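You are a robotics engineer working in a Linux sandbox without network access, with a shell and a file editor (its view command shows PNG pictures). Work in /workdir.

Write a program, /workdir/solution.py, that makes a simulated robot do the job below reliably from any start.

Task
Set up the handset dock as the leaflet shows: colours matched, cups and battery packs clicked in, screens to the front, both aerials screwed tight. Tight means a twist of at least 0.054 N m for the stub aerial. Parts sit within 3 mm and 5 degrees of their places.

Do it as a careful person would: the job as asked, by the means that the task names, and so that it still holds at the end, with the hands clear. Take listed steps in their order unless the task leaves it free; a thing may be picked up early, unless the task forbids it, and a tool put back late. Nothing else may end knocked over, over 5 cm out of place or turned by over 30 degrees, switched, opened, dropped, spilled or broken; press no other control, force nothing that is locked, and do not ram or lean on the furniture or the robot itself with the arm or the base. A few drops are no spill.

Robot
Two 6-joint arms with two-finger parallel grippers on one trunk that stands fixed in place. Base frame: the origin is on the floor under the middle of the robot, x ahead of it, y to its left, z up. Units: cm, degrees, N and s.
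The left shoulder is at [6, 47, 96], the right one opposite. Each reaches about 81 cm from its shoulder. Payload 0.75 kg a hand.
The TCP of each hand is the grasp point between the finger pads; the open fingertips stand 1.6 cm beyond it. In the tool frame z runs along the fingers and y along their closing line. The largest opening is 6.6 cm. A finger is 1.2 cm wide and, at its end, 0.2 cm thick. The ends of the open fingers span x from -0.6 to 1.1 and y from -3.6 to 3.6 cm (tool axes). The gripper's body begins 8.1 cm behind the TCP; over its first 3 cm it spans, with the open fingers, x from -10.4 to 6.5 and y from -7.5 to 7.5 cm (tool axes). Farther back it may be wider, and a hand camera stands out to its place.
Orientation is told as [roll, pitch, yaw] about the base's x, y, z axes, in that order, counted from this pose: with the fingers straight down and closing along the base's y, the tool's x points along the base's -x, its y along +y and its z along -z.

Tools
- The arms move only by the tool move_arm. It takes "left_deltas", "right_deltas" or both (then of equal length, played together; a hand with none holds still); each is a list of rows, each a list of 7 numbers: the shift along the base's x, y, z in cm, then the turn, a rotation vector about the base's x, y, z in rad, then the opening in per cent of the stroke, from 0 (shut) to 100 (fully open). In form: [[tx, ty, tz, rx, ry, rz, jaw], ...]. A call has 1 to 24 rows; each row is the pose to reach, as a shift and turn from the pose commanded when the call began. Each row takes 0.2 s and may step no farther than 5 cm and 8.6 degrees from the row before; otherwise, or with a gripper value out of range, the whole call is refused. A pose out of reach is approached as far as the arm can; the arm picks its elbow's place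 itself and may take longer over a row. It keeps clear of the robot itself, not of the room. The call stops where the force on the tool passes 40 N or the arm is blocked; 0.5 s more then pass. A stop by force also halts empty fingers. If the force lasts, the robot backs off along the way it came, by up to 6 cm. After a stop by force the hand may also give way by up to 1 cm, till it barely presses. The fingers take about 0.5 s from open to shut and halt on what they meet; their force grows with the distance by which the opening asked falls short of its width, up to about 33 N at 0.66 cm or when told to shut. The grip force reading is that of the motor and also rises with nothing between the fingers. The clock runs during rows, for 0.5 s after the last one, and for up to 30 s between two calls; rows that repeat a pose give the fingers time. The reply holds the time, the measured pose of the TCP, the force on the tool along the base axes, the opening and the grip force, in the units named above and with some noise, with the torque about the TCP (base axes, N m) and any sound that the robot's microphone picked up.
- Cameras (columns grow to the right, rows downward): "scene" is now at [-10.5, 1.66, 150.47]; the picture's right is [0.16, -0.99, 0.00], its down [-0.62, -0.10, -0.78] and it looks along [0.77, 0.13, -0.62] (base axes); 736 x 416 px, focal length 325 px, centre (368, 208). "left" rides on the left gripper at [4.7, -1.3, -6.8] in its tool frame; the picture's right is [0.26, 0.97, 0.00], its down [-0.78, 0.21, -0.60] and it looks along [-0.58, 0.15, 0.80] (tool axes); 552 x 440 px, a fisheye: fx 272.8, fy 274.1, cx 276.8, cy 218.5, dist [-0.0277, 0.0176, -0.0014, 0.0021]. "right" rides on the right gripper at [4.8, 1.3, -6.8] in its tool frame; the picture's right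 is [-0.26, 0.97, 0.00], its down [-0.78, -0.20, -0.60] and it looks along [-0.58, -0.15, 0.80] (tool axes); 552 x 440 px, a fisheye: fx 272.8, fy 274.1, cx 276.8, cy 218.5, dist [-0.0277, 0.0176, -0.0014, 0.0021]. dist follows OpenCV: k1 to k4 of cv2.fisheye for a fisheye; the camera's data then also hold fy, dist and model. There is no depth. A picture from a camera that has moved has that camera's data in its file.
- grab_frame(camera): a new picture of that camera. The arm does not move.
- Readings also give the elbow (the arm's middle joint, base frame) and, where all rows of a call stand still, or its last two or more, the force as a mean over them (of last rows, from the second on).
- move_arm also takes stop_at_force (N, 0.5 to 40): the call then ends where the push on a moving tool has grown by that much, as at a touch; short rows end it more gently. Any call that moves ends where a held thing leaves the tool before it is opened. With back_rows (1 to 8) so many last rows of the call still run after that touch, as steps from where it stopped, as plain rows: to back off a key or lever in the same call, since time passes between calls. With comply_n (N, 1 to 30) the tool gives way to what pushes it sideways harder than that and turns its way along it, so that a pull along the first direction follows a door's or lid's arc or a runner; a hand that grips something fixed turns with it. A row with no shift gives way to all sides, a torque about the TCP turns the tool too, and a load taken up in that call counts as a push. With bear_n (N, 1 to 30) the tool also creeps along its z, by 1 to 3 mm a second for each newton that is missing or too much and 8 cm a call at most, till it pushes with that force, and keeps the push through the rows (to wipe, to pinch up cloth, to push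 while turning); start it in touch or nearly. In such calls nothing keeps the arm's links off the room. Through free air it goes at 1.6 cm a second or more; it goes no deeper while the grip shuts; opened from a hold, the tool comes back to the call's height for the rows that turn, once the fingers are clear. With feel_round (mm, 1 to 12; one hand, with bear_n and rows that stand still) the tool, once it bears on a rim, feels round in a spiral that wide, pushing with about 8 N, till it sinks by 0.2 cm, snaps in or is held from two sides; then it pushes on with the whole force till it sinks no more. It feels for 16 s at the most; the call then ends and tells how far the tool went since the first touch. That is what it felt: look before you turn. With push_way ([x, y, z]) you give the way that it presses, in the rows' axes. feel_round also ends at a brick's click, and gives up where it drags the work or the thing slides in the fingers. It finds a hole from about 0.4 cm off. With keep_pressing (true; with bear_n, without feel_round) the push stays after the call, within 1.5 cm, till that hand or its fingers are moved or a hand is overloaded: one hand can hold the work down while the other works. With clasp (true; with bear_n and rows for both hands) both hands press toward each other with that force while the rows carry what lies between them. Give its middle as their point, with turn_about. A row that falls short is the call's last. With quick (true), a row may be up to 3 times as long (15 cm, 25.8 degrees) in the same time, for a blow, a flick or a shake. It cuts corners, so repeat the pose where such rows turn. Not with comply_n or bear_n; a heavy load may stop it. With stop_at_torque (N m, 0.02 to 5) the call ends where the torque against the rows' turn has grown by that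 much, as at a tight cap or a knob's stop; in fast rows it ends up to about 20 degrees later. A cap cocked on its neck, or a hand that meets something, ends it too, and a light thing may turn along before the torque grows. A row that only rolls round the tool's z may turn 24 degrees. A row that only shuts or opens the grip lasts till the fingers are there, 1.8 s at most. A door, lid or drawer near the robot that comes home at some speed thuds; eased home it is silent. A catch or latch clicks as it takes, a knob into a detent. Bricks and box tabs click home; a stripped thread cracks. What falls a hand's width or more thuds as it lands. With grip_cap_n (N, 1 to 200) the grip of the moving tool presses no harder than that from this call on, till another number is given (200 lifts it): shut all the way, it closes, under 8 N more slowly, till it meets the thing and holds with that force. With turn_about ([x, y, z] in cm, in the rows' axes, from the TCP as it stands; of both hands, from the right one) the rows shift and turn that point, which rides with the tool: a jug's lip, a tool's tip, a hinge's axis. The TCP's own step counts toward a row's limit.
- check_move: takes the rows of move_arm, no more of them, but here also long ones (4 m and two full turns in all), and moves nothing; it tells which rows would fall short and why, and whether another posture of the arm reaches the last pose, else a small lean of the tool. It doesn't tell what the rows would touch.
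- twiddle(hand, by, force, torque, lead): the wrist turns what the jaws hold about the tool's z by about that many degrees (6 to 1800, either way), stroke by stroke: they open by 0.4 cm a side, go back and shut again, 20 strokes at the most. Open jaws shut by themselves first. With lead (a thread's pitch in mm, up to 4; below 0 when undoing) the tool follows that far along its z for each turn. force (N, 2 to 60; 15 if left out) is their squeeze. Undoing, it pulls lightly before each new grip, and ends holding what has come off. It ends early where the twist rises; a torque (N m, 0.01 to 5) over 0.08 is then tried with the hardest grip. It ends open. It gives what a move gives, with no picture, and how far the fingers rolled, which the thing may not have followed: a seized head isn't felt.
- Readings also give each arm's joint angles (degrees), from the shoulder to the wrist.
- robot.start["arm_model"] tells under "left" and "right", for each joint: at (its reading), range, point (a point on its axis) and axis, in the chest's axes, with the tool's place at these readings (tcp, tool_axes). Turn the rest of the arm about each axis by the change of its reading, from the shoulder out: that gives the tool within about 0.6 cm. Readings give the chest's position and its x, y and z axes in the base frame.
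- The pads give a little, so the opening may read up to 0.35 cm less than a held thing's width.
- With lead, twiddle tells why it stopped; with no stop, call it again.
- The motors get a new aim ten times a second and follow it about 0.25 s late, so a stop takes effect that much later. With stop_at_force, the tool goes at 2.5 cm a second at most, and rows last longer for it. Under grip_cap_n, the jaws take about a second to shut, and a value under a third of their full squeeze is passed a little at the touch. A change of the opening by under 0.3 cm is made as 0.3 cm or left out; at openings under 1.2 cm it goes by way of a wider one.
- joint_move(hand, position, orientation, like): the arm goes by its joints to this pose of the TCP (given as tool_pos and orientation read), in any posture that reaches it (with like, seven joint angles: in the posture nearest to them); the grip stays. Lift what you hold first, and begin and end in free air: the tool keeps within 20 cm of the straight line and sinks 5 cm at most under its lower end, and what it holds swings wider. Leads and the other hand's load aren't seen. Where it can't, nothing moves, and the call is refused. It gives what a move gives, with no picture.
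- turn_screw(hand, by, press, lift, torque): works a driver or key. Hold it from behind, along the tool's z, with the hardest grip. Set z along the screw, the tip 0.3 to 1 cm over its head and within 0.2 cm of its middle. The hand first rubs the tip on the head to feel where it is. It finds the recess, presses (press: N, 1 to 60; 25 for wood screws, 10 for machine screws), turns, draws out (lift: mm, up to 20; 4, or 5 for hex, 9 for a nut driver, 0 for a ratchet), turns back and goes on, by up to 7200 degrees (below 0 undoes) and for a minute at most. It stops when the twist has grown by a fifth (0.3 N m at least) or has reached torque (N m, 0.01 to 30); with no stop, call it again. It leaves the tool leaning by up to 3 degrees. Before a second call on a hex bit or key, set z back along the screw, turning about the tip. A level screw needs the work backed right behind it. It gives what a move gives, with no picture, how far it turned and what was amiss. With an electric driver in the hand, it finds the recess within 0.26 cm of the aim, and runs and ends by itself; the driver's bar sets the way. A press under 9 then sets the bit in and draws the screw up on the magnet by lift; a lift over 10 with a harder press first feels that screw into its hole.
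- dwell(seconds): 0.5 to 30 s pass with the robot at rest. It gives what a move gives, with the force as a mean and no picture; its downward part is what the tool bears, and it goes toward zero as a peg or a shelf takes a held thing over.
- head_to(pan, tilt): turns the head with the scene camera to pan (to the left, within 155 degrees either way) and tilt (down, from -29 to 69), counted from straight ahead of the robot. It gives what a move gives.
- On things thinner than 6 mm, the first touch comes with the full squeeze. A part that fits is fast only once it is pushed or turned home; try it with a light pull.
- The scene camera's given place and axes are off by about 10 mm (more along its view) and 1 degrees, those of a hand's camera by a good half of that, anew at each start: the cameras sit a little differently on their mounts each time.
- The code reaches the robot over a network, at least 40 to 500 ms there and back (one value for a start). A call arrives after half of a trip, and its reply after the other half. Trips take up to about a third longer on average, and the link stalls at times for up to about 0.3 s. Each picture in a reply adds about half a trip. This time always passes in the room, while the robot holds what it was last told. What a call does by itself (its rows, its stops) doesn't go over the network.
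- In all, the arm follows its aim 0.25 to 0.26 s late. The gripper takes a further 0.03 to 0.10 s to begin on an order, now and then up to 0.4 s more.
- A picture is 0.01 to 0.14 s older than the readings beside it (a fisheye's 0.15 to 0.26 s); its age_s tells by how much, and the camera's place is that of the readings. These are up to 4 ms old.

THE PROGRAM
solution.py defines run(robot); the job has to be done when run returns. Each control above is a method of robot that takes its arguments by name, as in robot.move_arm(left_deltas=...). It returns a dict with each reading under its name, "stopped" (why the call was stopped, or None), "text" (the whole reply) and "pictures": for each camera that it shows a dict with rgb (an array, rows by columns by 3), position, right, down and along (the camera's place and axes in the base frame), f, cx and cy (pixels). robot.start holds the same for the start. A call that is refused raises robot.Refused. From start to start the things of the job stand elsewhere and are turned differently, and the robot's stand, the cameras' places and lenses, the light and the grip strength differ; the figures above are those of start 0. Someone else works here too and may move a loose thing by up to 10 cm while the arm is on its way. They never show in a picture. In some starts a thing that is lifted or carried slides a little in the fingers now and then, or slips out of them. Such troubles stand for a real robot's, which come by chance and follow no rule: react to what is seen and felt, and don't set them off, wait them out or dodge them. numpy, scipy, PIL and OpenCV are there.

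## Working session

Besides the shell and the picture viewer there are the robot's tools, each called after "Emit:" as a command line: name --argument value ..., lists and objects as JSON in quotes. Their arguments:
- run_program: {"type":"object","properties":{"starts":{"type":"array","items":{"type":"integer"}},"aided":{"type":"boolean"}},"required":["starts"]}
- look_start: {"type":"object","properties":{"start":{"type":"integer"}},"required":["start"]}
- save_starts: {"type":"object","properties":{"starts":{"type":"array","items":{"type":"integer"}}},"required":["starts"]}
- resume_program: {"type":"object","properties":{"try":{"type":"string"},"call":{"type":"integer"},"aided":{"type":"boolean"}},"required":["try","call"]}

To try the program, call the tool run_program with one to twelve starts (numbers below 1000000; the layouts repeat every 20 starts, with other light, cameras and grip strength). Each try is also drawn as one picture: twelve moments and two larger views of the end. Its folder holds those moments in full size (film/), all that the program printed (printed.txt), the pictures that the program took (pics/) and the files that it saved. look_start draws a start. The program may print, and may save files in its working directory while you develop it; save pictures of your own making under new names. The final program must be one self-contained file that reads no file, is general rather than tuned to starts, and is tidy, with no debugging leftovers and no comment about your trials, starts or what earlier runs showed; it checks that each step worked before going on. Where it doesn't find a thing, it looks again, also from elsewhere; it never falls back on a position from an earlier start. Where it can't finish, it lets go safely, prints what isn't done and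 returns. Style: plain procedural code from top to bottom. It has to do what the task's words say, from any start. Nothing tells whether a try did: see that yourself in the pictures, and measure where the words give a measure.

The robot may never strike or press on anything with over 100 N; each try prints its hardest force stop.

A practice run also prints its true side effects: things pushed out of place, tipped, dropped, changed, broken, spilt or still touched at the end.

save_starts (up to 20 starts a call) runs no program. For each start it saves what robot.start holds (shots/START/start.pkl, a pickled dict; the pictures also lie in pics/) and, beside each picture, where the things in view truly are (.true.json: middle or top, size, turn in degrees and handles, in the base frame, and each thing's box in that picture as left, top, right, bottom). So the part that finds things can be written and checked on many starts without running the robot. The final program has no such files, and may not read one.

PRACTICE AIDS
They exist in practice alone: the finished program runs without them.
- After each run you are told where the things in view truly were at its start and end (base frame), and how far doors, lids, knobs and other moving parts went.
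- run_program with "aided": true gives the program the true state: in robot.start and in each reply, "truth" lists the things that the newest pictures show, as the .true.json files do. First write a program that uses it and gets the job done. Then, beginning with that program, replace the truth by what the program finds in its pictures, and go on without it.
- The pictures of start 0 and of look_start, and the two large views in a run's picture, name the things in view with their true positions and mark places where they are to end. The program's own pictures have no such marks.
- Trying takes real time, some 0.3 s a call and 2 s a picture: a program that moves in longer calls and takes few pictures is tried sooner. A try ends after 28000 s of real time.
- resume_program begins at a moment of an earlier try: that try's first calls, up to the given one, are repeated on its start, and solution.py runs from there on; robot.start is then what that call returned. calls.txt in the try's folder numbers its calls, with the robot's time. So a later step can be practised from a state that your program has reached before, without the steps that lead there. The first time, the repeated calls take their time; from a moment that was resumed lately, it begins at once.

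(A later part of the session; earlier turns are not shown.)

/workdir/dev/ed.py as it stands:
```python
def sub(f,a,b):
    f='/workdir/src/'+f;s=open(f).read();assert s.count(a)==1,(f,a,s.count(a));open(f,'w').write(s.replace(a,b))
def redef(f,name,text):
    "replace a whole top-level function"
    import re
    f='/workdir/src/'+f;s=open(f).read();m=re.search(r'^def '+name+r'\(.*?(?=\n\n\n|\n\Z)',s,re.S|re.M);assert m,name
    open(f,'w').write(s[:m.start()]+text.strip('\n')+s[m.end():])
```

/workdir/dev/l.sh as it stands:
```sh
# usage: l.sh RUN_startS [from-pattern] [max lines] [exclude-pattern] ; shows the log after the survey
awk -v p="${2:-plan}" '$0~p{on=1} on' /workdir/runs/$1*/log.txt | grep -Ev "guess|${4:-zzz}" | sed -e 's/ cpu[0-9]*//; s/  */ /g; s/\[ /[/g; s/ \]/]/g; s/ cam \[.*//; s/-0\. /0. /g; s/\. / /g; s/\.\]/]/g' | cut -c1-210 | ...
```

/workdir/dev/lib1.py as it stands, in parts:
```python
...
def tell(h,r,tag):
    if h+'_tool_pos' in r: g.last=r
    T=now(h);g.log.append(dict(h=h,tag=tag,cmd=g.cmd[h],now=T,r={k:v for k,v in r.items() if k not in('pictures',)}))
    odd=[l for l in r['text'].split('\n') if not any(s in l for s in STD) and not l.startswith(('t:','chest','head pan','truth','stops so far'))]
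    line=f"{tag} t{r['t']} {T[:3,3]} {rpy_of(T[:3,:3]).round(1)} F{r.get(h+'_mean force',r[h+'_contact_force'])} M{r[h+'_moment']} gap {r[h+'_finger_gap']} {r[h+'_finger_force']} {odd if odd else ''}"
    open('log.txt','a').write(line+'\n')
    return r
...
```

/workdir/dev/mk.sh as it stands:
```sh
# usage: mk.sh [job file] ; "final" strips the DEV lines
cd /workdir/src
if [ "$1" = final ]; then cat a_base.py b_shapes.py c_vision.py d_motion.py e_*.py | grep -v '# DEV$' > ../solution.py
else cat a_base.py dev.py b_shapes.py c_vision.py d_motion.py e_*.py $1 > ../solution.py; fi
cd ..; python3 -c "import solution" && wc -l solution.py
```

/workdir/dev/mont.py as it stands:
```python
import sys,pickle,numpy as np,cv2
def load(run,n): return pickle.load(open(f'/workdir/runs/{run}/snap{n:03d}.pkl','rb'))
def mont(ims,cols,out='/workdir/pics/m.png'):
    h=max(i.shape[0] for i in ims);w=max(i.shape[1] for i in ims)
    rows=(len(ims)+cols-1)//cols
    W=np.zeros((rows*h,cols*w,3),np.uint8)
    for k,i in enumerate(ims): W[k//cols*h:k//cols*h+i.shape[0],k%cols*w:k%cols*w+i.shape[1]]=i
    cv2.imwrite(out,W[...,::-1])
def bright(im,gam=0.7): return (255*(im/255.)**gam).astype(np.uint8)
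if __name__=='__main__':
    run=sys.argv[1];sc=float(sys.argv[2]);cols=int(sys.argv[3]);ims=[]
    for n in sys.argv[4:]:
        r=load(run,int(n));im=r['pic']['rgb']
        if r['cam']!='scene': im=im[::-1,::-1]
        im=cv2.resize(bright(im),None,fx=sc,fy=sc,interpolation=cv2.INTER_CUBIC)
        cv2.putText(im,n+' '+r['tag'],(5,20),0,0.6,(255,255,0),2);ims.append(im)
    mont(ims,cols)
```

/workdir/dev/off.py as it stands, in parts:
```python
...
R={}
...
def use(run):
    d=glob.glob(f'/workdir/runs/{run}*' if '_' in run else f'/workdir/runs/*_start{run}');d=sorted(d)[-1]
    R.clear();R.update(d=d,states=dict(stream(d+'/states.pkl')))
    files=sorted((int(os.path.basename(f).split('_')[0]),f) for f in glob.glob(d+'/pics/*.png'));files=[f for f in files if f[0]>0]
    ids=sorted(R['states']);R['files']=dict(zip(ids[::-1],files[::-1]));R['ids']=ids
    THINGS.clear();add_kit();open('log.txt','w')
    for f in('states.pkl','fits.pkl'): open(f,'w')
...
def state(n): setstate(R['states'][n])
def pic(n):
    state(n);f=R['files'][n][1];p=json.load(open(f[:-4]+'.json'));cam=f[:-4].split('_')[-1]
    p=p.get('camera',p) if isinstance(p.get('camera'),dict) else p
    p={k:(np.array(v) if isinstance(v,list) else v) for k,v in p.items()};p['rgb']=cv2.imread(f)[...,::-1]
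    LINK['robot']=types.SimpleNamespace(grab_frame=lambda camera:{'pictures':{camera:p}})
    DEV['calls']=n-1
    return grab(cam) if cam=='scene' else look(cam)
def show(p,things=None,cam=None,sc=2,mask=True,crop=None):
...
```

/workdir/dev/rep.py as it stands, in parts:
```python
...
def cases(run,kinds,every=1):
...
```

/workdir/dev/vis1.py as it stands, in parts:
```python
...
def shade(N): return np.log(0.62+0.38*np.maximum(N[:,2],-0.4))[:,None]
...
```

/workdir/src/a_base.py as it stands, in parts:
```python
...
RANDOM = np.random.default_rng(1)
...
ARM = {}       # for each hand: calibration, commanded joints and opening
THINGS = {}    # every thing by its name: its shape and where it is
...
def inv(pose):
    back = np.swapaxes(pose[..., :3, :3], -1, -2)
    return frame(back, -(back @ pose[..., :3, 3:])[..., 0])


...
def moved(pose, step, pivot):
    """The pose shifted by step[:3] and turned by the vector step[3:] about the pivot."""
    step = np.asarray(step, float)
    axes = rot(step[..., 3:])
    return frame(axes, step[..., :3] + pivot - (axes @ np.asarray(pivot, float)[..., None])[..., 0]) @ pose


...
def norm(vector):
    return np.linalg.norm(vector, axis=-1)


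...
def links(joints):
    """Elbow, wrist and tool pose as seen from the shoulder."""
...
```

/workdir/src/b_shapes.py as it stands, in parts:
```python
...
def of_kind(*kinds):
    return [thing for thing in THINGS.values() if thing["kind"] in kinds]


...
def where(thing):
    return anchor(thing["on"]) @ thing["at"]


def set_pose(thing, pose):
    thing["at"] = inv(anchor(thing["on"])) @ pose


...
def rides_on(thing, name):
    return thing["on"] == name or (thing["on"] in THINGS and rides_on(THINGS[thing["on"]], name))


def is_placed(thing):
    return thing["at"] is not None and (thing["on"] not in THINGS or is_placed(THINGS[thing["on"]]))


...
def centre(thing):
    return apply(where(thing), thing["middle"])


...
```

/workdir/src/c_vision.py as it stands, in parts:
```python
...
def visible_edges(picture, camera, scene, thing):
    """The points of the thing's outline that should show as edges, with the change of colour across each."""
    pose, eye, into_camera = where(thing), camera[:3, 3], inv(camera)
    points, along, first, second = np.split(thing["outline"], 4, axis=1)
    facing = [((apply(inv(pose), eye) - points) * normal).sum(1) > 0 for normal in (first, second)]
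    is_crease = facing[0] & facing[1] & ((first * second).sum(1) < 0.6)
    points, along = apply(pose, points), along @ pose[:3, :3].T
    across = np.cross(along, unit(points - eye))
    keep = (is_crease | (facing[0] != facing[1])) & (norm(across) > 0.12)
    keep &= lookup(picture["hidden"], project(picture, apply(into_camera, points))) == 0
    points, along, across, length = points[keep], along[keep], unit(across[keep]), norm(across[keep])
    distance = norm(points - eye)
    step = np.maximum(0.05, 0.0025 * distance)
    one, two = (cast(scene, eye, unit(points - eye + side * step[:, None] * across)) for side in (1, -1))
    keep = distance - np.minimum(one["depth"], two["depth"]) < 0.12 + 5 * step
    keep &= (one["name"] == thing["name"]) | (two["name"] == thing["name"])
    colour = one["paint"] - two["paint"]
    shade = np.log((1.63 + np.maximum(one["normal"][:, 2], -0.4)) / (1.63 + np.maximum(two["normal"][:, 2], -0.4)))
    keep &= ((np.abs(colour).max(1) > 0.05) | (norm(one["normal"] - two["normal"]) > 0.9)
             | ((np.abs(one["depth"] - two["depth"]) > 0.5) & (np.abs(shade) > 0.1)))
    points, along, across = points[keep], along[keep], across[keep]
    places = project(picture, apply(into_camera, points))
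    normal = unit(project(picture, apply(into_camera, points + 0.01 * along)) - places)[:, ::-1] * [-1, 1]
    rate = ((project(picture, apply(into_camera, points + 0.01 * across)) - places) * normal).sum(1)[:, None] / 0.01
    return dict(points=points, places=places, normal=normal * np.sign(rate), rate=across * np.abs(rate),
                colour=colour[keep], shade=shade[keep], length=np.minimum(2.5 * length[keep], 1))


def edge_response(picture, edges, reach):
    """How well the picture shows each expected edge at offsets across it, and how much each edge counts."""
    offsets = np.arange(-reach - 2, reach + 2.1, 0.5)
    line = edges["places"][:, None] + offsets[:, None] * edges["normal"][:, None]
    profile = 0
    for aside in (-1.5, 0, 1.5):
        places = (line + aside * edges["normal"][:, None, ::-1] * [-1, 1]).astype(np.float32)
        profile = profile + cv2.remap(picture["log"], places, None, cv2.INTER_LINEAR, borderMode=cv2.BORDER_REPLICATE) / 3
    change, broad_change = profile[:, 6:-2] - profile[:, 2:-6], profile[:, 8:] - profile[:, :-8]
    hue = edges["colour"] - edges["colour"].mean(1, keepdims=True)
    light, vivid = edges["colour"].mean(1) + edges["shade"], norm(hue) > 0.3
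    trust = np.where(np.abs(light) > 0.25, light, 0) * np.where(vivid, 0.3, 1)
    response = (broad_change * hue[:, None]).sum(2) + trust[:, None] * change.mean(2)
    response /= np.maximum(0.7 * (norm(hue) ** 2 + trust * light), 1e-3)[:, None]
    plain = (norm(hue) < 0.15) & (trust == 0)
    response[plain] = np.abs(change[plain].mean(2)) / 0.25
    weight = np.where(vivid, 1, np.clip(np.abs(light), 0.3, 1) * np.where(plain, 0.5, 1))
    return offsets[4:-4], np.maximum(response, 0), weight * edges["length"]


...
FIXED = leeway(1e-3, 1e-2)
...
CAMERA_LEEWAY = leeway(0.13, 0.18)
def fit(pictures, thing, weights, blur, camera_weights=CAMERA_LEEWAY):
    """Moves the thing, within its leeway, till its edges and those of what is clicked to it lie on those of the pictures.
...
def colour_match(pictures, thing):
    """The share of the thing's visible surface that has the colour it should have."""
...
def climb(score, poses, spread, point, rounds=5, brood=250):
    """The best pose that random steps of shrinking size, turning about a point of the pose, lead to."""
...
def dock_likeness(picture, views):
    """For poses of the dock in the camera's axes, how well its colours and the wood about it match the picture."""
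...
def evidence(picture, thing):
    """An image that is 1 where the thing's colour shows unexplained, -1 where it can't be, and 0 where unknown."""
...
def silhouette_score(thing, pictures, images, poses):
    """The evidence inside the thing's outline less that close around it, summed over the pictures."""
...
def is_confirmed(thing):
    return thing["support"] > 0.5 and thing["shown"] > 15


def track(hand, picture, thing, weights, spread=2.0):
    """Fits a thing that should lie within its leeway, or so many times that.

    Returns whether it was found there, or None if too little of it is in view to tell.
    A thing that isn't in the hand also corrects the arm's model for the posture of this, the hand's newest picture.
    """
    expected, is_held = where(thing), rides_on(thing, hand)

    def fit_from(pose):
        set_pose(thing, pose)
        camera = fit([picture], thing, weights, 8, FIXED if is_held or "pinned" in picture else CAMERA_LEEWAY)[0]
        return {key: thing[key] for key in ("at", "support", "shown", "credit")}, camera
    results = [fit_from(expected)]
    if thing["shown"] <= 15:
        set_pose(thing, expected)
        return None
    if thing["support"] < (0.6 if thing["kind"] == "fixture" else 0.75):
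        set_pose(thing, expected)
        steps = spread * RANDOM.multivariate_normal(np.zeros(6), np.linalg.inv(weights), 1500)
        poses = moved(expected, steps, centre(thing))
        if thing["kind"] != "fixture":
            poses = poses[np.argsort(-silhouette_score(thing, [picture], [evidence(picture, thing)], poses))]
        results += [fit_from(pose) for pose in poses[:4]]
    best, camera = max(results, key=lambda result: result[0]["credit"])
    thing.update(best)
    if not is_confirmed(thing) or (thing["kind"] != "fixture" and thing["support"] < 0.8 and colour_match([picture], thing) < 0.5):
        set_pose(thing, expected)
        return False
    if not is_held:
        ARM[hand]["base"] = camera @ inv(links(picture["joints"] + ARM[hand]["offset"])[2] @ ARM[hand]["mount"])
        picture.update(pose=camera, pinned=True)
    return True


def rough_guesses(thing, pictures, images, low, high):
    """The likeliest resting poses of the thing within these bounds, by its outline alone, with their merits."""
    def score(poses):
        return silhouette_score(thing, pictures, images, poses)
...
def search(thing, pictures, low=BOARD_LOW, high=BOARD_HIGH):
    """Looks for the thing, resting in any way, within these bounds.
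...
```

```bash
cd /workdir/dev && (python3 rep.py 022 aerial 2 > /tmp/r1.txt 2>&1 &) ; python3 rep.py 022 cup,pack 2 > /tmp/r2.txt 2>&1; sleep 20; cat /tmp/r1.txt | cut -c1-100 | tail -40; cat /tmp/r2.txt
```

```text
start25 861 f443 aerial 1 dock True 0.87/101 e0 0.39 e 0.41  0
start25 872 f455 aerial 1 dock True 0.89/99 e0 0.37 e 0.37  0
start25 882 f467 aerial 1 dock True 0.86/100 e0 0.43 e 0.42  0
start25 1040 f539 aerial 1 held True 0.56/51 e0 0.25 e 0.56  6
start25 1382 f753 aerial 1 dock True 0.90/80 e0 0.41 e 0.39  0
start25 1396 f761 aerial 1 dock True 0.91/83 e0 0.58 e 0.52  0
start25 1409 f773 aerial 1 dock True 0.90/87 e0 0.68 e 0.64  0
start25 1421 f781 aerial 1 dock True 0.90/97 e0 0.71 e 0.72  0
start25 1434 f785 aerial 1 dock True 0.90/95 e0 0.59 e 0.60  0
start33 734 f309 aerial 2 dock True 0.60/48 e0 0.65 e 0.58  0
start33 744 f329 aerial 2 dock True 0.74/45 e0 0.87 e 0.76  0
start33 900 f500 aerial 1 dock False 0.10/56 e0 3.34 e 3.34  1
start33 910 f520 aerial 1 dock False 0.35/47 e0 3.38 e 3.38  0
start33 920 f540 aerial 1 dock False 0.00/55 e0 3.37 e 3.37  0
start33 930 f560 aerial 1 dock False 0.00/57 e0 4.75 e 4.75  0
start33 1149 f781 aerial 1 dock False 0.33/45 e0 3.32 e 3.32  0
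start33 1159 f801 aerial 1 dock False 0.16/65 e0 3.30 e 3.30  0
start33 1169 f821 aerial 1 dock False 0.01/42 e0 3.28 e 3.28  1
start33 1179 f841 aerial 1 dock False 0.19/54 e0 3.31 e 3.31  0
start33 1189 f861 aerial 1 dock False 0.45/55 e0 3.21 e 3.21  0
start33 1199 f881 aerial 1 dock False 0.27/65 e0 3.16 e 3.16  0
start33 1209 f901 aerial 1 dock False 0.34/68 e0 3.17 e 3.17  1
start33 1220 f921 aerial 1 dock False 0.45/49 e0 3.13 e 3.13  1
start33 1230 f941 aerial 1 dock False 0.35/43 e0 3.19 e 3.19  0
start33 1240 f961 aerial 1 dock False 0.33/66 e0 3.26 e 3.26  1
start33 1250 f981 aerial 1 dock False 0.33/61 e0 3.17 e 3.17  1
start33 1260 f1001 aerial 1 dock False 0.45/62 e0 3.26 e 3.26  1
start33 1270 f1021 aerial 1 dock False 0.22/57 e0 3.15 e 3.15  1
start33 1280 f1041 aerial 1 dock False 0.46/54 e0 3.21 e 3.21  0
start33 1290 f1061 aerial 1 dock False 0.26/60 e0 3.31 e 3.31  0
start33 1302 f1081 aerial 1 dock False 0.33/66 e0 3.15 e 3.15  1
start33 1312 f1101 aerial 1 dock False 0.16/53 e0 3.26 e 3.26  0
start33 1322 f1121 aerial 1 dock False 0.41/43 e0 3.19 e 3.19  1
start33 1332 f1141 aerial 1 dock False 0.30/61 e0 3.18 e 3.18  2
start33 1342 f1161 aerial 1 dock False 0.17/57 e0 3.23 e 3.23  1
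start33 1352 f1181 aerial 1 dock False 0.40/45 e0 3.21 e 3.21  1
start33 1362 f1201 aerial 1 dock False 0.15/51 e0 3.15 e 3.15  1
aerial 28 ok 26 sup [0.   0.32 0.67 0.89] err [0.14 1.46 5.7  7.15]
aerial held 61 ok 57 sup [0.   0.4  0.54 0.89] err [0.17 1.08 2.31 3.11]
aerial on 68 ok 42 sup [0.   0.   0.16 0.75] err [0.52 3.31 3.38 4.75]
start25 351 f187 pack 2 blue handset True 0.71/120 e0 0.11 e 0.44  0
start33 391 f150 pack 3 held True 0.80/88 e0 0.33 e 0.35  5
cup 27 ok 27 sup [0.81 0.81 0.85 0.97] err [0.08 0.17 0.18 0.18]
cup held 25 ok 25 sup [0.89 0.89 0.92 0.96] err [0.11 0.19 0.21 0.21]
pack 19 ok 19 sup [0.84 0.84 0.84 0.95] err [0.08 0.13 0.19 0.22]
pack held 18 ok 18 sup [0.8  0.8  0.87 0.94] err [0.14 0.23 0.33 0.35]
pack on 10 ok 10 sup [0.71 0.72 0.77 0.96] err [0.12 0.24 0.4  0.44]
```

```bash
cd /workdir/dev && cat > /tmp/v1.py <<'EOF'
import sys,re;sys.path.insert(0,'/workdir/dev')
from off import *
use('022_start25');L=open(R['d']+'/log.txt').read()
views=[int(x) for x in re.findall(r'^\[(\d+) \S+ \S+\] view',L,re.M)];end=int(re.search(r'^\[(\d+) \S+ \S+\] survey',L,re.M)[1])
ids=[i for i in R['ids'] if views[0]<i<=end and i not in views]
ps=[pic(i) for i in ids];state(ids[-1])
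for kind in ("handset", "cup", "stylus"):
    for t in of_kind(kind): m=search(t,ps)
print(''.join(l for l in open('log.txt') if 'stylus' in l))
mont([show(p,[t for t in of_kind('stylus') if is_placed(t)],None,3,crop=440) for p in ps[4:]],4)
EOF
python3 /tmp/v1.py | cut -c1-200; grep -n "stylus" ../runs/022_start25/log.txt | head -12 | cut -c1-200
```

```text
[71 158s cpu29]     fit 49 [64, 68] | green stylus 0.96 106 [0.13 0.37 0.02] [4.4 1.1 0. ] cam [ 0.01  0.03 -0.  ] [ 0. -0.  0.]
[71 158s cpu29]    guess green stylus [-10.07 -24.42   5.42] [-0.04  0.07  1.  ] 0.96 106.0 0.57 18.84
[71 158s cpu30]     fit 50 [68, 71, 64, 30] | yellow stylus 0.98 257 [0.02 0.14 0.03] [-1.2  3.   0.1] cam [ 0.   -0.07 -0.03] [-0.  0. -0.]
[71 158s cpu30]    guess yellow stylus [-10.23 -30.44   5.43] [-0.05 -0.01  1.  ] 0.98 256.86 0.91 113.27

163:[73 166s cpu28]     fit 71 [68, 66, 64] | blue stylus 0.93 254 [-0.15 -0.16  0.04] [-1.3  2.8 -0. ] cam [-0.01 -0.04 -0.02] [-0.  0. -0.]
164:[73 166s cpu28]    guess blue stylus [-10.28 -35.93   5.44] [-0.04 -0.04  1.  ] 0.93 254.0 0.63 50.05
165:[73 166s cpu28]     fit 72 [71, 64, 68] | green stylus 0.90 118 [ 0.02  0.15 -0.01] [ 0.9  2.3 -0. ] cam [-0.01  0.01  0.01] [ 0.  0. -0.]
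166:[73 166s cpu28]    guess green stylus [-10.16 -24.75   5.39] [-0.04  0.    1.  ] 0.9 118.21 0.63 21.95
167:[73 166s cpu29]     fit 73 [68, 71, 64, 30] | yellow stylus 0.95 270 [-0.03 -0.03  0.02] [-1.1  2.9 -0. ] cam [ 0.01 -0.06 -0.02] [-0. -0. -0.]
168:[73 166s cpu29]    guess yellow stylus [-10.22 -30.43   5.42] [-0.05 -0.03  1.  ] 0.95 269.77 0.9 112.49
204:   blue stylus 1.00 [-10.28 -35.93   5.44] 
205:   green stylus 1.00 [-10.16 -24.75   5.39] 
206:   yellow stylus 1.00 [-10.22 -30.43   5.42] 
680:[540 986s cpu55] plan green stylus right total 0.35 pick 0.02 place 0.12 to [-3.62 -3.98  5.68] [-0. -0.  1.] grasp [0.01 0.   4.98] dir [ 0.44 -0.15 -0.89] [ 0.48  0.13 -0.87] [ 60.  50.  63. -31
681:[542 992s cpu55]     fit 242 [542] | green stylus 0.95 90 [0.52 0.36 0.01] [-9.8  3.8  0. ] cam [-0.02 -0.01 -0.02] [ 0.  0. -0.]
682:[542 992s cpu55]       TRUTH  green stylus [-10.  -24.5   5.3] mine-true [0.37 0.11 0.11] yaw -2.0 tilt 12
```

View /workdir/pics/m.png

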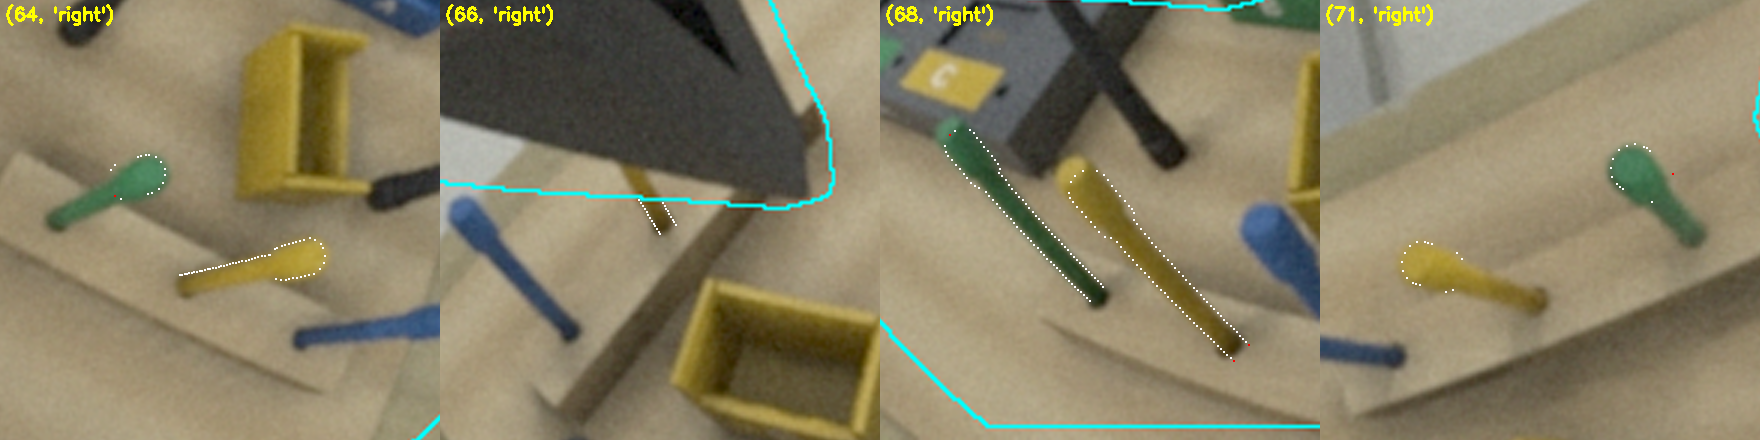

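```bash
cd /workdir/dev && cat > /tmp/e1.py <<'EOF'
import sys; sys.path.insert(0,'/workdir/dev')
from ed import *
sub('c_vision.py','''    keep = distance - np.minimum(one["depth"], two["depth"]) < 0.12 + 5 * step
''','''    keep = (distance - np.minimum(one["depth"], two["depth"])) * (length if thing["is_rod"] else 1) < 0.12 + 5 * step
''')
EOF
python3 /tmp/e1.py; sh mk.sh; (python3 rep.py 022 stylus > /tmp/r1.txt 2>&1 &) ; cat > /tmp/v1.py <<'EOF'
import sys;sys.path.insert(0,'/workdir/dev')
from rep import *
for run in ('022_start21','022_start22','022_start25','022_start33'):
    last=None
    for n,name,k,c,hand,w,load,tilt in cases(run,['aerial']):
        p=load();t=THINGS[name];held=rides_on(t,hand);e0=centre(t)-c
        if t['on']=='dock' or (run[-2:]=='33' and n>800): continue
        fit([p],t,w,8,FIXED);s1=t['support'];e1=norm(centre(t)-c);p=load()
        r=track(hand,p,t,w,3.5 if held else 2)
        if s1<0.75 or norm(centre(t)-c)>0.4: print(run[-2:],n,k,'H' if held else str(t['on'])[0],str(r)[0],f"{s1:.2f} e{e1:.1f} -> {t['support']:.2f}/{t['shown']:.0f}",e0.round(1),(centre(t)-c).round(1),tilt)
EOF
python3 /tmp/v1.py | sed 's/  */ /g; s/\[ /[/g; s/ \]/]/g'; tail -3 /tmp/r1.txt
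```

```text
2084 solution.py
21 890 432 H T 0.57 e0.5 -> 0.60/77 [-0.3 0.5 -0.1] [0.4 -0.9 1.] 14
21 899 438 H F 0.37 e0.5 -> 0.44/82 [-0.1 0.5 -0.1] [-0.1 0.5 -0.1] 16
21 907 443 H F 0.35 e0.5 -> 0.41/87 [-0.1 0.5 -0.1] [-0.1 0.5 -0.1] 16
21 915 448 H F 0.35 e0.5 -> 0.50/85 [-0.2 0.5 -0.2] [-0.2 0.5 -0.2] 15
21 925 454 H T 0.56 e1.2 -> 0.56/74 [0.4 -0.3 0.9] [0.4 -0.4 1.1] 0
21 934 464 H F 0.01 e2.4 -> 0.41/82 [1.3 0.4 2.] [1.3 0.4 2.] 0
21 1001 486 H T 0.97 e0.5 -> 0.97/85 [0.5 -0.1 -0.] [0.5 -0.2 -0.] 3
21 1010 488 H T 0.96 e0.6 -> 0.96/81 [0.5 -0.1 -0.1] [0.5 -0.2 -0.1] 2
21 1020 494 H T 0.83 e0.7 -> 0.83/85 [0.8 -0.1 -0.] [0.7 -0. 0.] 2
21 1029 500 H T 0.83 e0.8 -> 0.83/83 [0.7 0.2 -0.] [0.8 0.2 -0.] 3
21 1122 529 H N 0.00 e3.1 -> 0.00/9 [-0.6 -2. -2.3] [-0.6 -2. -2.3] 103
21 1131 530 N F 0.01 e6.9 -> 0.13/84 [3. -4.6 4.] [3. -4.6 4.] 92
22 730 328 H F 0.48 e0.1 -> 0.48/48 [-0.1 0. -0.1] [-0.1 0. -0.1] 1
22 733 330 H F 0.32 e0.1 -> 0.32/49 [-0.1 0. 0.] [-0.1 0. 0.] 0
22 739 340 H F 0.44 e0.2 -> 0.44/48 [-0.1 0.1 0.1] [-0.1 0.1 0.1] 0
22 841 462 H T 0.75 e0.1 -> 0.75/58 [-0. 0. -0.] [0. 0. 0.1] 0
22 845 472 H T 0.57 e0.1 -> 0.57/55 [-0. 0.1 0.] [0. 0.1 0.] 0
22 850 482 H T 0.50 e0.1 -> 0.50/55 [-0. 0.1 -0.] [0. 0.1 0.] 0
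22 854 487 H T 0.55 e0.1 -> 0.55/55 [-0. 0.1 -0.1] [0. 0.1 0.] 1
22 858 492 H T 0.50 e0.0 -> 0.50/55 [-0. 0. -0.1] [0. 0. -0.] 1
22 863 497 H T 0.59 e0.1 -> 0.59/55 [-0. 0. 0.] [-0. 0. 0.1] 1
22 868 507 H T 0.65 e0.1 -> 0.65/54 [0. 0.1 0.] [0. 0. 0.] 1
22 872 517 H F 0.40 e0.5 -> 0.40/61 [0.4 -0. -0.] [0.4 -0. -0.] 18
22 875 522 H F 0.39 e0.3 -> 0.38/49 [0.4 -0.1 -0.1] [0.4 -0.1 -0.1] 18
22 878 527 H F 0.37 e0.4 -> 0.30/53 [0.4 -0. -0.1] [0.4 -0. -0.1] 18
22 881 532 H F 0.45 e0.4 -> 0.45/60 [0.4 -0. 0.] [0.4 -0. 0.] 20
22 884 537 H T 0.52 e0.5 -> 0.53/50 [0.4 0.1 0.] [-1. 0.4 1.6] 21
22 887 542 H T 0.47 e0.4 -> 0.51/57 [0.5 0. -0.] [0.3 0.2 1.8] 26
22 890 547 H T 0.49 e0.4 -> 0.87/58 [0.4 0. -0.] [-0.8 0.5 1.2] 29
22 891 553 H T 0.54 e0.9 -> 0.82/61 [0. 0.3 0.9] [-1.2 0.6 0.9] 29
22 894 559 H T 0.57 e0.7 -> 0.83/61 [-0. 0.3 0.7] [-0.5 0.3 0.5] 30
22 895 565 H T 0.87 e1.1 -> 0.87/57 [-0.8 0.4 0.6] [-0.8 0.4 0.6] 30
22 898 567 H T 0.90 e1.1 -> 0.90/59 [-0.8 0.4 0.6] [-0.8 0.4 0.6] 31
22 899 569 H T 0.88 e1.0 -> 0.88/58 [-0.8 0.4 0.6] [-0.7 0.4 0.6] 31
22 905 571 H T 0.83 e1.1 -> 0.83/57 [-0.8 0.4 0.7] [-0.8 0.4 0.6] 32
22 912 573 H F 0.46 e0.7 -> 0.46/51 [-0.7 0.2 0.5] [-0.7 0.2 0.5] 32
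22 918 579 H T 0.45 e1.3 -> 0.71/63 [-0.3 1.2 -0.2] [-0.9 2.6 0.7] 32
22 927 584 N F 0.14 e5.5 -> 0.29/57 [-0.9 3.9 4.] [-0.9 3.9 4.] 92
22 948 593 H T 0.66 e0.1 -> 0.68/53 [-0. 0.1 -0.] [-0. 0.1 -0.] 1
22 1061 656 N T 0.58 e0.1 -> 0.58/95 [0. 0.1 -0.] [-0. 0.1 0.] 0
22 1065 661 N T 0.60 e0.1 -> 0.60/87 [0. 0.1 0.] [0.1 0. 0.1] 0
22 1072 666 H F 0.47 e0.4 -> 0.47/63 [-0.2 0.2 0.3] [-0.2 0.2 0.3] 6
22 1088 676 N F 0.00 e7.1 -> 0.14/67 [2.1 6. -3.3] [2.1 6. -3.3] 0
22 1098 686 N T 0.25 e3.4 -> 0.53/92 [1.2 -0.1 -3.3] [2.4 2.1 -3.3] 0
22 1102 691 N F 0.39 e4.3 -> 0.46/66 [2.3 2. -3.3] [2.3 2. -3.3] 0
22 1106 696 N T 0.45 e3.9 -> 0.54/80 [0.9 1.7 -3.4] [2.2 2.9 -4.6] 0
22 1110 701 N T 0.45 e3.8 -> 0.51/94 [1.3 1.8 -3.2] [2. 2.9 -2.3] 0
22 1114 706 N F 0.00 e3.6 -> 0.12/51 [1.4 2.1 -2.6] [1.4 2.1 -2.6] 0
22 1131 726 N T 0.85 e0.5 -> 0.87/92 [-0. 0.1 -0.4] [0. 0.2 -0.4] 0
22 1135 727 N T 0.84 e0.4 -> 0.86/95 [0. 0.2 -0.4] [0.1 0.2 -0.4] 0
22 1141 728 H T 0.75 e0.1 -> 0.75/63 [0. 0.1 0.1] [0. -0. 0.] 8
25 688 302 H F 0.29 e0.1 -> 0.29/50 [-0.1 -0.1 -0.1] [-0.1 -0.1 -0.1] 1
25 691 304 H F 0.22 e0.1 -> 0.22/50 [-0.1 -0. 0.] [-0.1 -0. 0.] 1
25 696 310 H F 0.22 e0.1 -> 0.22/51 [-0.1 0. -0.] [-0.1 0. -0.] 0
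25 930 512 N T 0.74 e0.2 -> 0.73/103 [0. 0.1 -0.2] [-0.1 0.2 -0.1] 0
25 1030 533 N T 0.62 e0.1 -> 0.62/81 [0. -0.1 -0.1] [-0. 0.1 -0.] 0
25 1034 534 N T 0.65 e0.1 -> 0.65/79 [-0. 0.1 0.] [-0.1 0. 0.1] 0
25 1040 539 H T 0.54 e0.2 -> 0.54/52 [-0.1 0.2 0.1] [-0.1 0.2 0.1] 6
25 1269 656 N T 0.60 e0.2 -> 0.60/82 [-0.1 0. -0.] [-0.1 0.1 0.] 0
25 1346 714 N T 0.67 e0.2 -> 0.69/88 [0. 0.1 -0.] [-0.1 0.1 -0.] 0
25 1350 719 N T 0.63 e0.2 -> 0.63/95 [-0.1 0.1 -0.] [-0.1 0. 0.1] 0
25 1356 724 H T 0.56 e0.3 -> 0.56/55 [0. 0.4 0.2] [-0. 0.3 0.1] 6
stylus 45 ok 45 sup [0.73 0.75 0.82 0.95] err [0.26 1.13 1.78 2.09]
stylus held 32 ok 31 sup [0.65 0.67 0.85 0.94] err [0.29 0.66 0.78 0.84]
stylus on 12 ok 12 sup [0.86 0.86 0.88 0.97] err [0.3  0.37 0.44 0.45]
```

```bash
cd /workdir/dev && cat > /tmp/v1.py <<'EOF'
import sys;sys.path.insert(0,'/workdir/dev')
from rep import *
ims=[]
for run,ks in (('022_start21',(890,899)),('022_start22',(733,868,872,1061)),('022_start25',(691,1040))):
    for n,name,k,c,hand,w,load,tilt in cases(run,['aerial']):
        if n in ks:
            p=load();t=THINGS[name];fit([p],t,w,8,FIXED)
            p['rgb']=np.clip(p['rgb']*1.8,0,255);ims.append(show(p,[t],None,2,crop=340))
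mont(ims,4)
EOF
python3 /tmp/v1.py; sh l.sh 022_start22 "^.841" 60 "TRUTH| fit |final"
```

```text
[841 1639s] ATTEMPT aerial 1 right [0 0 0]
[846 1648s] hover [0 -0.07 1.14] [-0.1 0.1 -0.1] F [2 1 3] gap 1.03
[849 1651s] land [0.1 0.04 0.77] [0.3 -0.3 0.1] F [5 3 10] gap 1.03
[852 1655s] ATTEMPT aerial 1 right [0 0 0]
[856 1659s] ATTEMPT aerial 1 right [0.2 0 0]
[860 1664s] ATTEMPT aerial 1 right [-0.17 0.14 0]
[864 1669s] hover [-0.09 0.18 1.13] [0.1 0 -0.2] F [13 8 -2] gap 1.03
[867 1672s] land [-0.03 0.2 0.82] [0.3 -0.4 0.1] F [3 2 11] gap 1.03
[868 1672s] ON [1.75 -0.57 1.16] [-6 -20.3 -9.8] F [3 2 11] gap 1.03
[870 1677s] ATTEMPT aerial 1 right [0.04 -0.24 0]
[874 1682s] ATTEMPT aerial 1 right [0.13 0.23 0]
[877 1685s] ATTEMPT aerial 1 right [-0.26 -0.1 0]
[880 1688s] ATTEMPT aerial 1 right [0.28 -0.1 0]
[883 1692s] ATTEMPT aerial 1 right [-0.16 0.28 0]
[886 1695s] ATTEMPT aerial 1 right [-0.06 -0.33 0]
[889 1698s] ATTEMPT aerial 1 right [0.28 0.23 0]
[890 1698s] hover [-3.79 -2.61 1.96] [-9 5.4 -4] F [8 5 -0] gap 1.03
[890 1698s] land [-3.79 -2.61 1.96] [-9 5.4 -4] F [8 5 -0] gap 1.03
[891 1698s] ON [-3.82 -2.5 1.87] [-7.8 4.6 -4.2] F [8 5 -0] gap 1.03
[893 1703s] ATTEMPT aerial 1 right [-0.38 0 0]
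[894 1703s] hover [-5.35 -2.48 1.58] [-8.6 10.2 -10.3] F [10 6 -3] gap 1.03
[894 1703s] land [-5.35 -2.48 1.58] [-8.6 10.2 -10.3] F [10 6 -3] gap 1.03
[895 1703s] ON [-5.4 -2.45 1.55] [-8.2 10.8 -10.4] F [10 6 -3] gap 1.03
[897 1707s] ATTEMPT aerial 1 right [0.31 -0.26 0]
[898 1707s] hover [-5.95 -2.75 1.68] [-9 13.1 -10.4] F [0 0 -1] gap 1.03
[898 1707s] land [-5.95 -2.75 1.68] [-9 13.1 -10.4] F [0 0 -1] gap 1.03
[899 1707s] ON [-5.98 -2.74 1.66] [-8.8 13.7 -10.5] F [0 0 -1] gap 1.03
[900 1710s] !! move_arm None ['right hand out of reach, approached as far as the arm can: row 2 (row 2: joint 5 at its end (1 is at the shoulder); short by 0.5 cm and 0.0 degrees)']
[901 1711s] ATTEMPT aerial 1 right [-0.07 0.41 0]
[902 1712s] !! move_arm None ['right hand out of reach, approached as far as the arm can: row 1 (row 1: joint 5 at its end (1 is at the shoulder); short by 0.9 cm and 2.0 degrees)']
[904 1714s] !! move_arm None ['right hand out of reach, approached as far as the arm can: row 1 (row 1: joint 2, 5 at its end (1 is at the shoulder); short by 1.0 cm and 2.0 degrees)']
[908 1718s] !! move_arm None ['right hand out of reach, approached as far as the arm can: row 1 (row 1: joint 2, 5 at its end (1 is at the shoulder); short by 0.4 cm and 1.0 degrees)']
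[908 1718s] hover [-6.81 -3.04 -0.8] [-9.2 14.5 -4.6] F [-18 -12 5] gap 1.03
[911 1722s] land [-5.71 -2.79 -2.91] [-7.2 10.9 -2.3] F [-17 -10 4] gap 1.03
[912 1722s] ON [-5.02 -2.92 -3.73] [-8.3 -0.5 1.7] F [-17 -10 4] gap 1.03
[914 1725s] ASIDE aerial 1 1.03
[921 1741s] down [0.06 0.1 -0.13] [-0.1 -0.2 -0.2] F [2 1 3] M [0.02, 0.12, 0.08] gap 1.03
[925 1747s] plan aerial 1 right total 1.02 pick 0.01 place 0.84 to [4.62 -14.66 7.8] [0 0.01 1] grasp [0.01 0 5.98] dir [-0.18 0.18 -0.97] [-0.26 0.02 -0.97] [35 48 54 13 88 -142]
[927 1751s] FORGET aerial 1
[927 1751s] NOPICK aerial 1 3.5
[929 1754s] FORGET aerial 1
[933 1764s] FOUND aerial 1 0.75 [-11.46 -15.95 0.68] [1 0 -0.01]
[933 1764s] plan aerial 1 right total 3.13 pick 0.37 place 2.58 to [4.62 -14.66 7.8] [0 0.01 1] grasp [0.42 0 5.74] dir [-0.16 0.48 -0.86] [-0.42 0.76 -0.5] [18 48 74 63 81 -125]
[948 1798s] ATTEMPT aerial 1 right [0 0 0]
[952 1805s] hover [0.06 -0.06 1.01] [-0.1 0 0.2] F [2 0 2] gap 1.03
[955 1809s] land [-0.02 0.08 0.44] [0.3 0.1 -0] F [0 0 5] gap 1.03
[956 1809s] ON [-0.05 0.1 0.43] [-0.1 0.2 0.1] F [0 0 5] gap 1.03
[956 1809s] arc 15 80
[958 1814s] stroke 0.1 -64.58 64.68 0 [0.09, -0.01, 0.0] 1.06
[960 1816s] free [0.02 0.01 0.43] [-0.2 0.1 -0] F [6 4 -6] gap 2.36
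[963 1826s] stroke 15.07 -64.2 143.96 0 [0.1, -0.01, -0.01] 1.1
[965 1828s] free [0.01 0 0.42] [-0.2 0.1 -0] F [6 4 -6] gap 2.39
[968 1838s] stroke 14.99 -64.17 223.12 0 [0.1, -0.04, 0.03] 1.06
[970 1839s] free [0.01 0 0.4] [-0.3 0.1 -0] F [6 3 -6] gap 2.39
[973 1850s] stroke 15.01 -64.16 302.29 0 [0.13, -0.04, 0.01] 1.1
[975 1852s] free [0.01 0.01 0.38] [-0.2 0.1 -0] F [7 3 -6] gap 2.39
[978 1862s] stroke 15.06 -64.41 381.76 0 [0.11, -0.07, 0.0] 1.06
[980 1863s] free [0.01 -0.01 0.36] [-0.3 0.1 -0] F [5 3 -6] gap 2.39
[983 1874s] stroke 14.9 -64.15 460.81 0 [0.03, -0.02, 0.03] 1.06
[985 1875s] free [0.01 0 0.33] [-0.2 0.1 -0] F [5 2 -5] gap 2.39
```

View /workdir/pics/m.png

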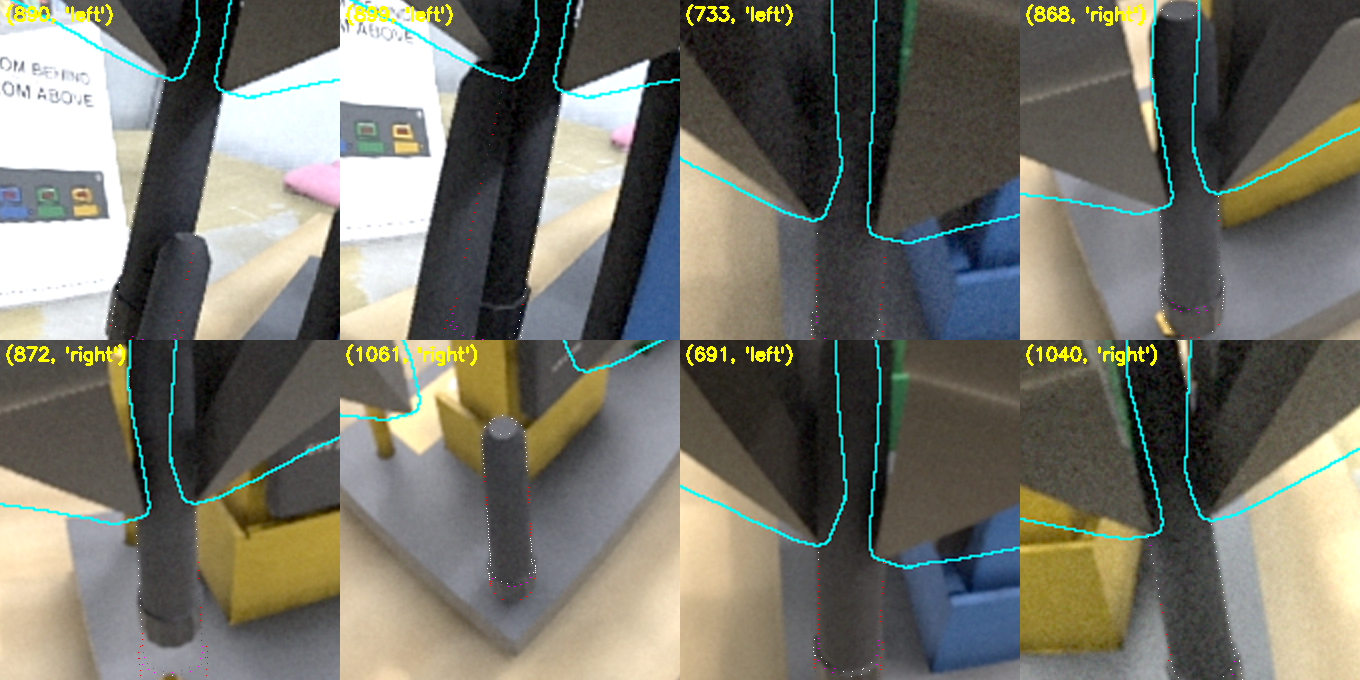

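```bash
cd /workdir/dev && cat > /tmp/e1.py <<'EOF'
import sys; sys.path.insert(0,'/workdir/dev')
from ed import *
sub('c_vision.py','''                colour=colour[keep], shade=shade[keep], length=np.minimum(2.5 * length[keep], 1))
''','''                colour=colour[keep], shade=shade[keep], length=np.minimum(2.5 * length[keep], 1),
                is_dim=np.maximum(one["paint"], two["paint"])[keep].max(1) < np.log(85))
''')
sub('c_vision.py','''    response /= np.maximum(0.7 * (norm(hue) ** 2 + trust * light), 1e-3)[:, None]
''','''    response /= np.maximum(np.where(edges["is_dim"], 0.3, 0.7) * (norm(hue) ** 2 + trust * light), 1e-3)[:, None]
''')
redef('c_vision.py','track','''
def track(hand, picture, thing, weights, spread=2.0):
    """Fits a thing that should lie within its leeway, or so many times that.

    Returns whether it was found there, or None if too little of it is in view to tell.
    A thing that isn't in the hand also corrects the arm's model for the posture of this, the hand's newest picture.
    """
    expected, is_held, is_dock = where(thing), rides_on(thing, hand), thing["name"] == "dock"

    def fit_from(pose, handicap):
        set_pose(thing, pose)
        camera = fit([picture], thing, weights, 8, FIXED if is_held or "pinned" in picture else CAMERA_LEEWAY)[0]
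        return thing["credit"] - handicap * thing["shown"], {key: thing[key] for key in ("at", "support", "shown")}, camera
    results = [fit_from(expected, 0)]
    if thing["shown"] <= 15:
        set_pose(thing, expected)
        return None
    if thing["support"] < (0.55 if is_dock else 0.75):
        set_pose(thing, expected)
        steps = spread * RANDOM.multivariate_normal(np.zeros(6), np.linalg.inv(weights), 1500)
        poses = moved(expected, steps, centre(thing))
        if is_dock:
            poses[0] = climb(lambda poses: dock_likeness(picture, inv(picture["pose"]) @ poses),
                             moved(expected, steps * [12, 12, 0, 0, 0, 4], centre(thing)), [1, 1, 0, 0, 0, 0.05], np.zeros(3))[0]
        else:
            poses = poses[np.argsort(-silhouette_score(thing, [picture], [evidence(picture, thing)], poses))]
        results += [fit_from(pose, 0.2 if is_held else 0.05) for pose in poses[:4]]
    _, best, camera = max(results, key=lambda result: result[0])
    thing.update(best)
    if not is_confirmed(thing) or (not is_dock and thing["support"] < 0.8 and colour_match([picture], thing) < 0.5):
        set_pose(thing, expected)
        return False
    if not is_held:
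        ARM[hand]["base"] = camera @ inv(links(picture["joints"] + ARM[hand]["offset"])[2] @ ARM[hand]["mount"])
        picture.update(pose=camera, pinned=True)
    return True
''')
EOF
python3 /tmp/e1.py; sh mk.sh;  cat > /tmp/v1.py <<'EOF'
import sys;sys.path.insert(0,'/workdir/dev')
from rep import *
for run in ('022_start21','022_start22','022_start25','022_start33'):
    last=None
    for n,name,k,c,hand,w,load,tilt in cases(run,['aerial']):
        p=load();t=THINGS[name];held=rides_on(t,hand);e0=centre(t)-c
        if t['on']=='dock' or (run[-2:]=='33' and n>800) or (run[-2:]=='21' and n>880) or (run[-2:]=='22' and 890<n<940): continue
        fit([p],t,w,8,FIXED);s1=t['support'];e1=norm(centre(t)-c);p=load()
        r=track(hand,p,t,w,3.5 if held else 2)
        if s1<0.75 or norm(centre(t)-c)>0.4 or not r: print(run[-2:],n,k,'H' if held else str(t['on'])[0],str(r)[0],f"{s1:.2f} e{e1:.1f} -> {t['support']:.2f}/{t['shown']:.0f} cm {colour_match([p],t):.2f}",e0.round(1),(centre(t)-c).round(1),tilt)
EOF
(python3 rep.py 022_start33 dock 3 > /tmp/r1.txt 2>&1 &); python3 /tmp/v1.py | sed 's/  */ /g; s/\[ /[/g; s/ \]/]/g'; sleep 60; cat /tmp/r1.txt
```

```text
2088 solution.py
22 730 328 H T 0.63 e0.1 -> 0.63/48 cm 0.98 [-0.1 0. -0.1] [-0. 0. -0.1] 1
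22 733 330 H T 0.68 e0.0 -> 0.68/49 cm 0.98 [-0.1 0. 0.] [-0. 0. 0.] 0
22 739 340 H T 0.62 e0.2 -> 0.62/48 cm 0.98 [-0.1 0.1 0.1] [-0.1 0.1 0.] 0
22 872 517 H T 0.46 e0.5 -> 0.76/47 cm 0.93 [0.4 -0. -0.] [0.2 0.1 1.6] 18
22 875 522 H F 0.44 e0.3 -> 0.44/59 cm 0.90 [0.4 -0.1 -0.1] [0.4 -0.1 -0.1] 18
22 878 527 H T 0.46 e0.4 -> 0.60/55 cm 0.97 [0.4 -0. -0.1] [-1.2 0.3 0.3] 18
22 881 532 H F 0.50 e0.4 -> 0.50/62 cm 0.96 [0.4 -0. 0.] [0.4 -0. 0.] 20
22 884 537 H T 0.55 e0.5 -> 0.55/57 cm 0.94 [0.4 0.1 0.] [0.4 0.1 -0.] 21
22 887 542 H T 0.50 e0.4 -> 0.66/61 cm 0.98 [0.5 0. -0.] [-1. 0.4 0.5] 26
22 890 547 H T 0.50 e0.4 -> 0.70/58 cm 0.95 [0.4 0. -0.] [-0.4 0.2 0.3] 29
22 948 593 H T 0.67 e0.1 -> 0.67/52 cm 0.98 [-0. 0.1 -0.] [-0. 0.1 0.] 1
22 1072 666 H T 0.70 e0.3 -> 0.70/64 cm 0.98 [-0.2 0.2 0.3] [-0.2 0.1 0.2] 6
22 1088 676 N F 0.02 e7.4 -> 0.19/69 cm 0.42 [2.1 6. -3.3] [2.1 6. -3.3] 0
22 1098 686 N T 0.36 e3.5 -> 0.52/91 cm 0.98 [1.2 -0.1 -3.3] [2.2 1.9 -3.2] 0
22 1102 691 N F 0.39 e4.3 -> 0.45/66 cm 0.20 [2.3 2. -3.3] [2.3 2. -3.3] 0
22 1106 696 N F 0.32 e3.8 -> 0.50/84 cm 0.98 [0.9 1.7 -3.4] [0.9 1.7 -3.4] 0
22 1110 701 N T 0.45 e3.8 -> 0.51/88 cm 0.97 [1.3 1.8 -3.2] [1.7 2.6 -2.9] 0
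22 1114 706 N F 0.05 e3.5 -> 0.37/65 cm 0.57 [1.4 2.1 -2.6] [1.4 2.1 -2.6] 0
22 1131 726 N T 0.85 e0.5 -> 0.86/92 cm 0.98 [-0. 0.1 -0.4] [0.1 0.3 -0.4] 0
22 1135 727 N T 0.84 e0.4 -> 0.88/96 cm 0.96 [0. 0.2 -0.4] [0.1 0.2 -0.4] 0
25 688 302 H T 0.64 e0.1 -> 0.64/48 cm 0.98 [-0.1 -0.1 -0.1] [-0. -0. 0.] 1
25 691 304 H T 0.56 e0.1 -> 0.56/50 cm 0.98 [-0.1 -0. 0.] [-0. -0. 0.1] 1
25 696 310 H T 0.53 e0.1 -> 0.53/51 cm 0.98 [-0.1 0. -0.] [0. 0. 0.] 0
25 1030 533 N T 0.72 e0.1 -> 0.72/81 cm 0.98 [0. -0.1 -0.1] [-0. 0.1 -0.] 0
25 1034 534 N T 0.73 e0.1 -> 0.73/79 cm 0.98 [-0. 0.1 0.] [-0.1 0.1 0.] 0
25 1040 539 H T 0.58 e0.2 -> 0.58/53 cm 0.98 [-0.1 0.2 0.1] [-0.1 0.2 0.1] 6
25 1346 714 N T 0.73 e0.2 -> 0.75/88 cm 0.98 [0. 0.1 -0.] [-0.1 0.1 -0.] 0
25 1350 719 N T 0.74 e0.2 -> 0.73/95 cm 0.98 [-0.1 0.1 -0.] [-0.1 0.1 0.1] 0
25 1356 724 H T 0.60 e0.3 -> 0.60/56 cm 0.98 [0. 0.4 0.2] [-0. 0.3 0.1] 6
```

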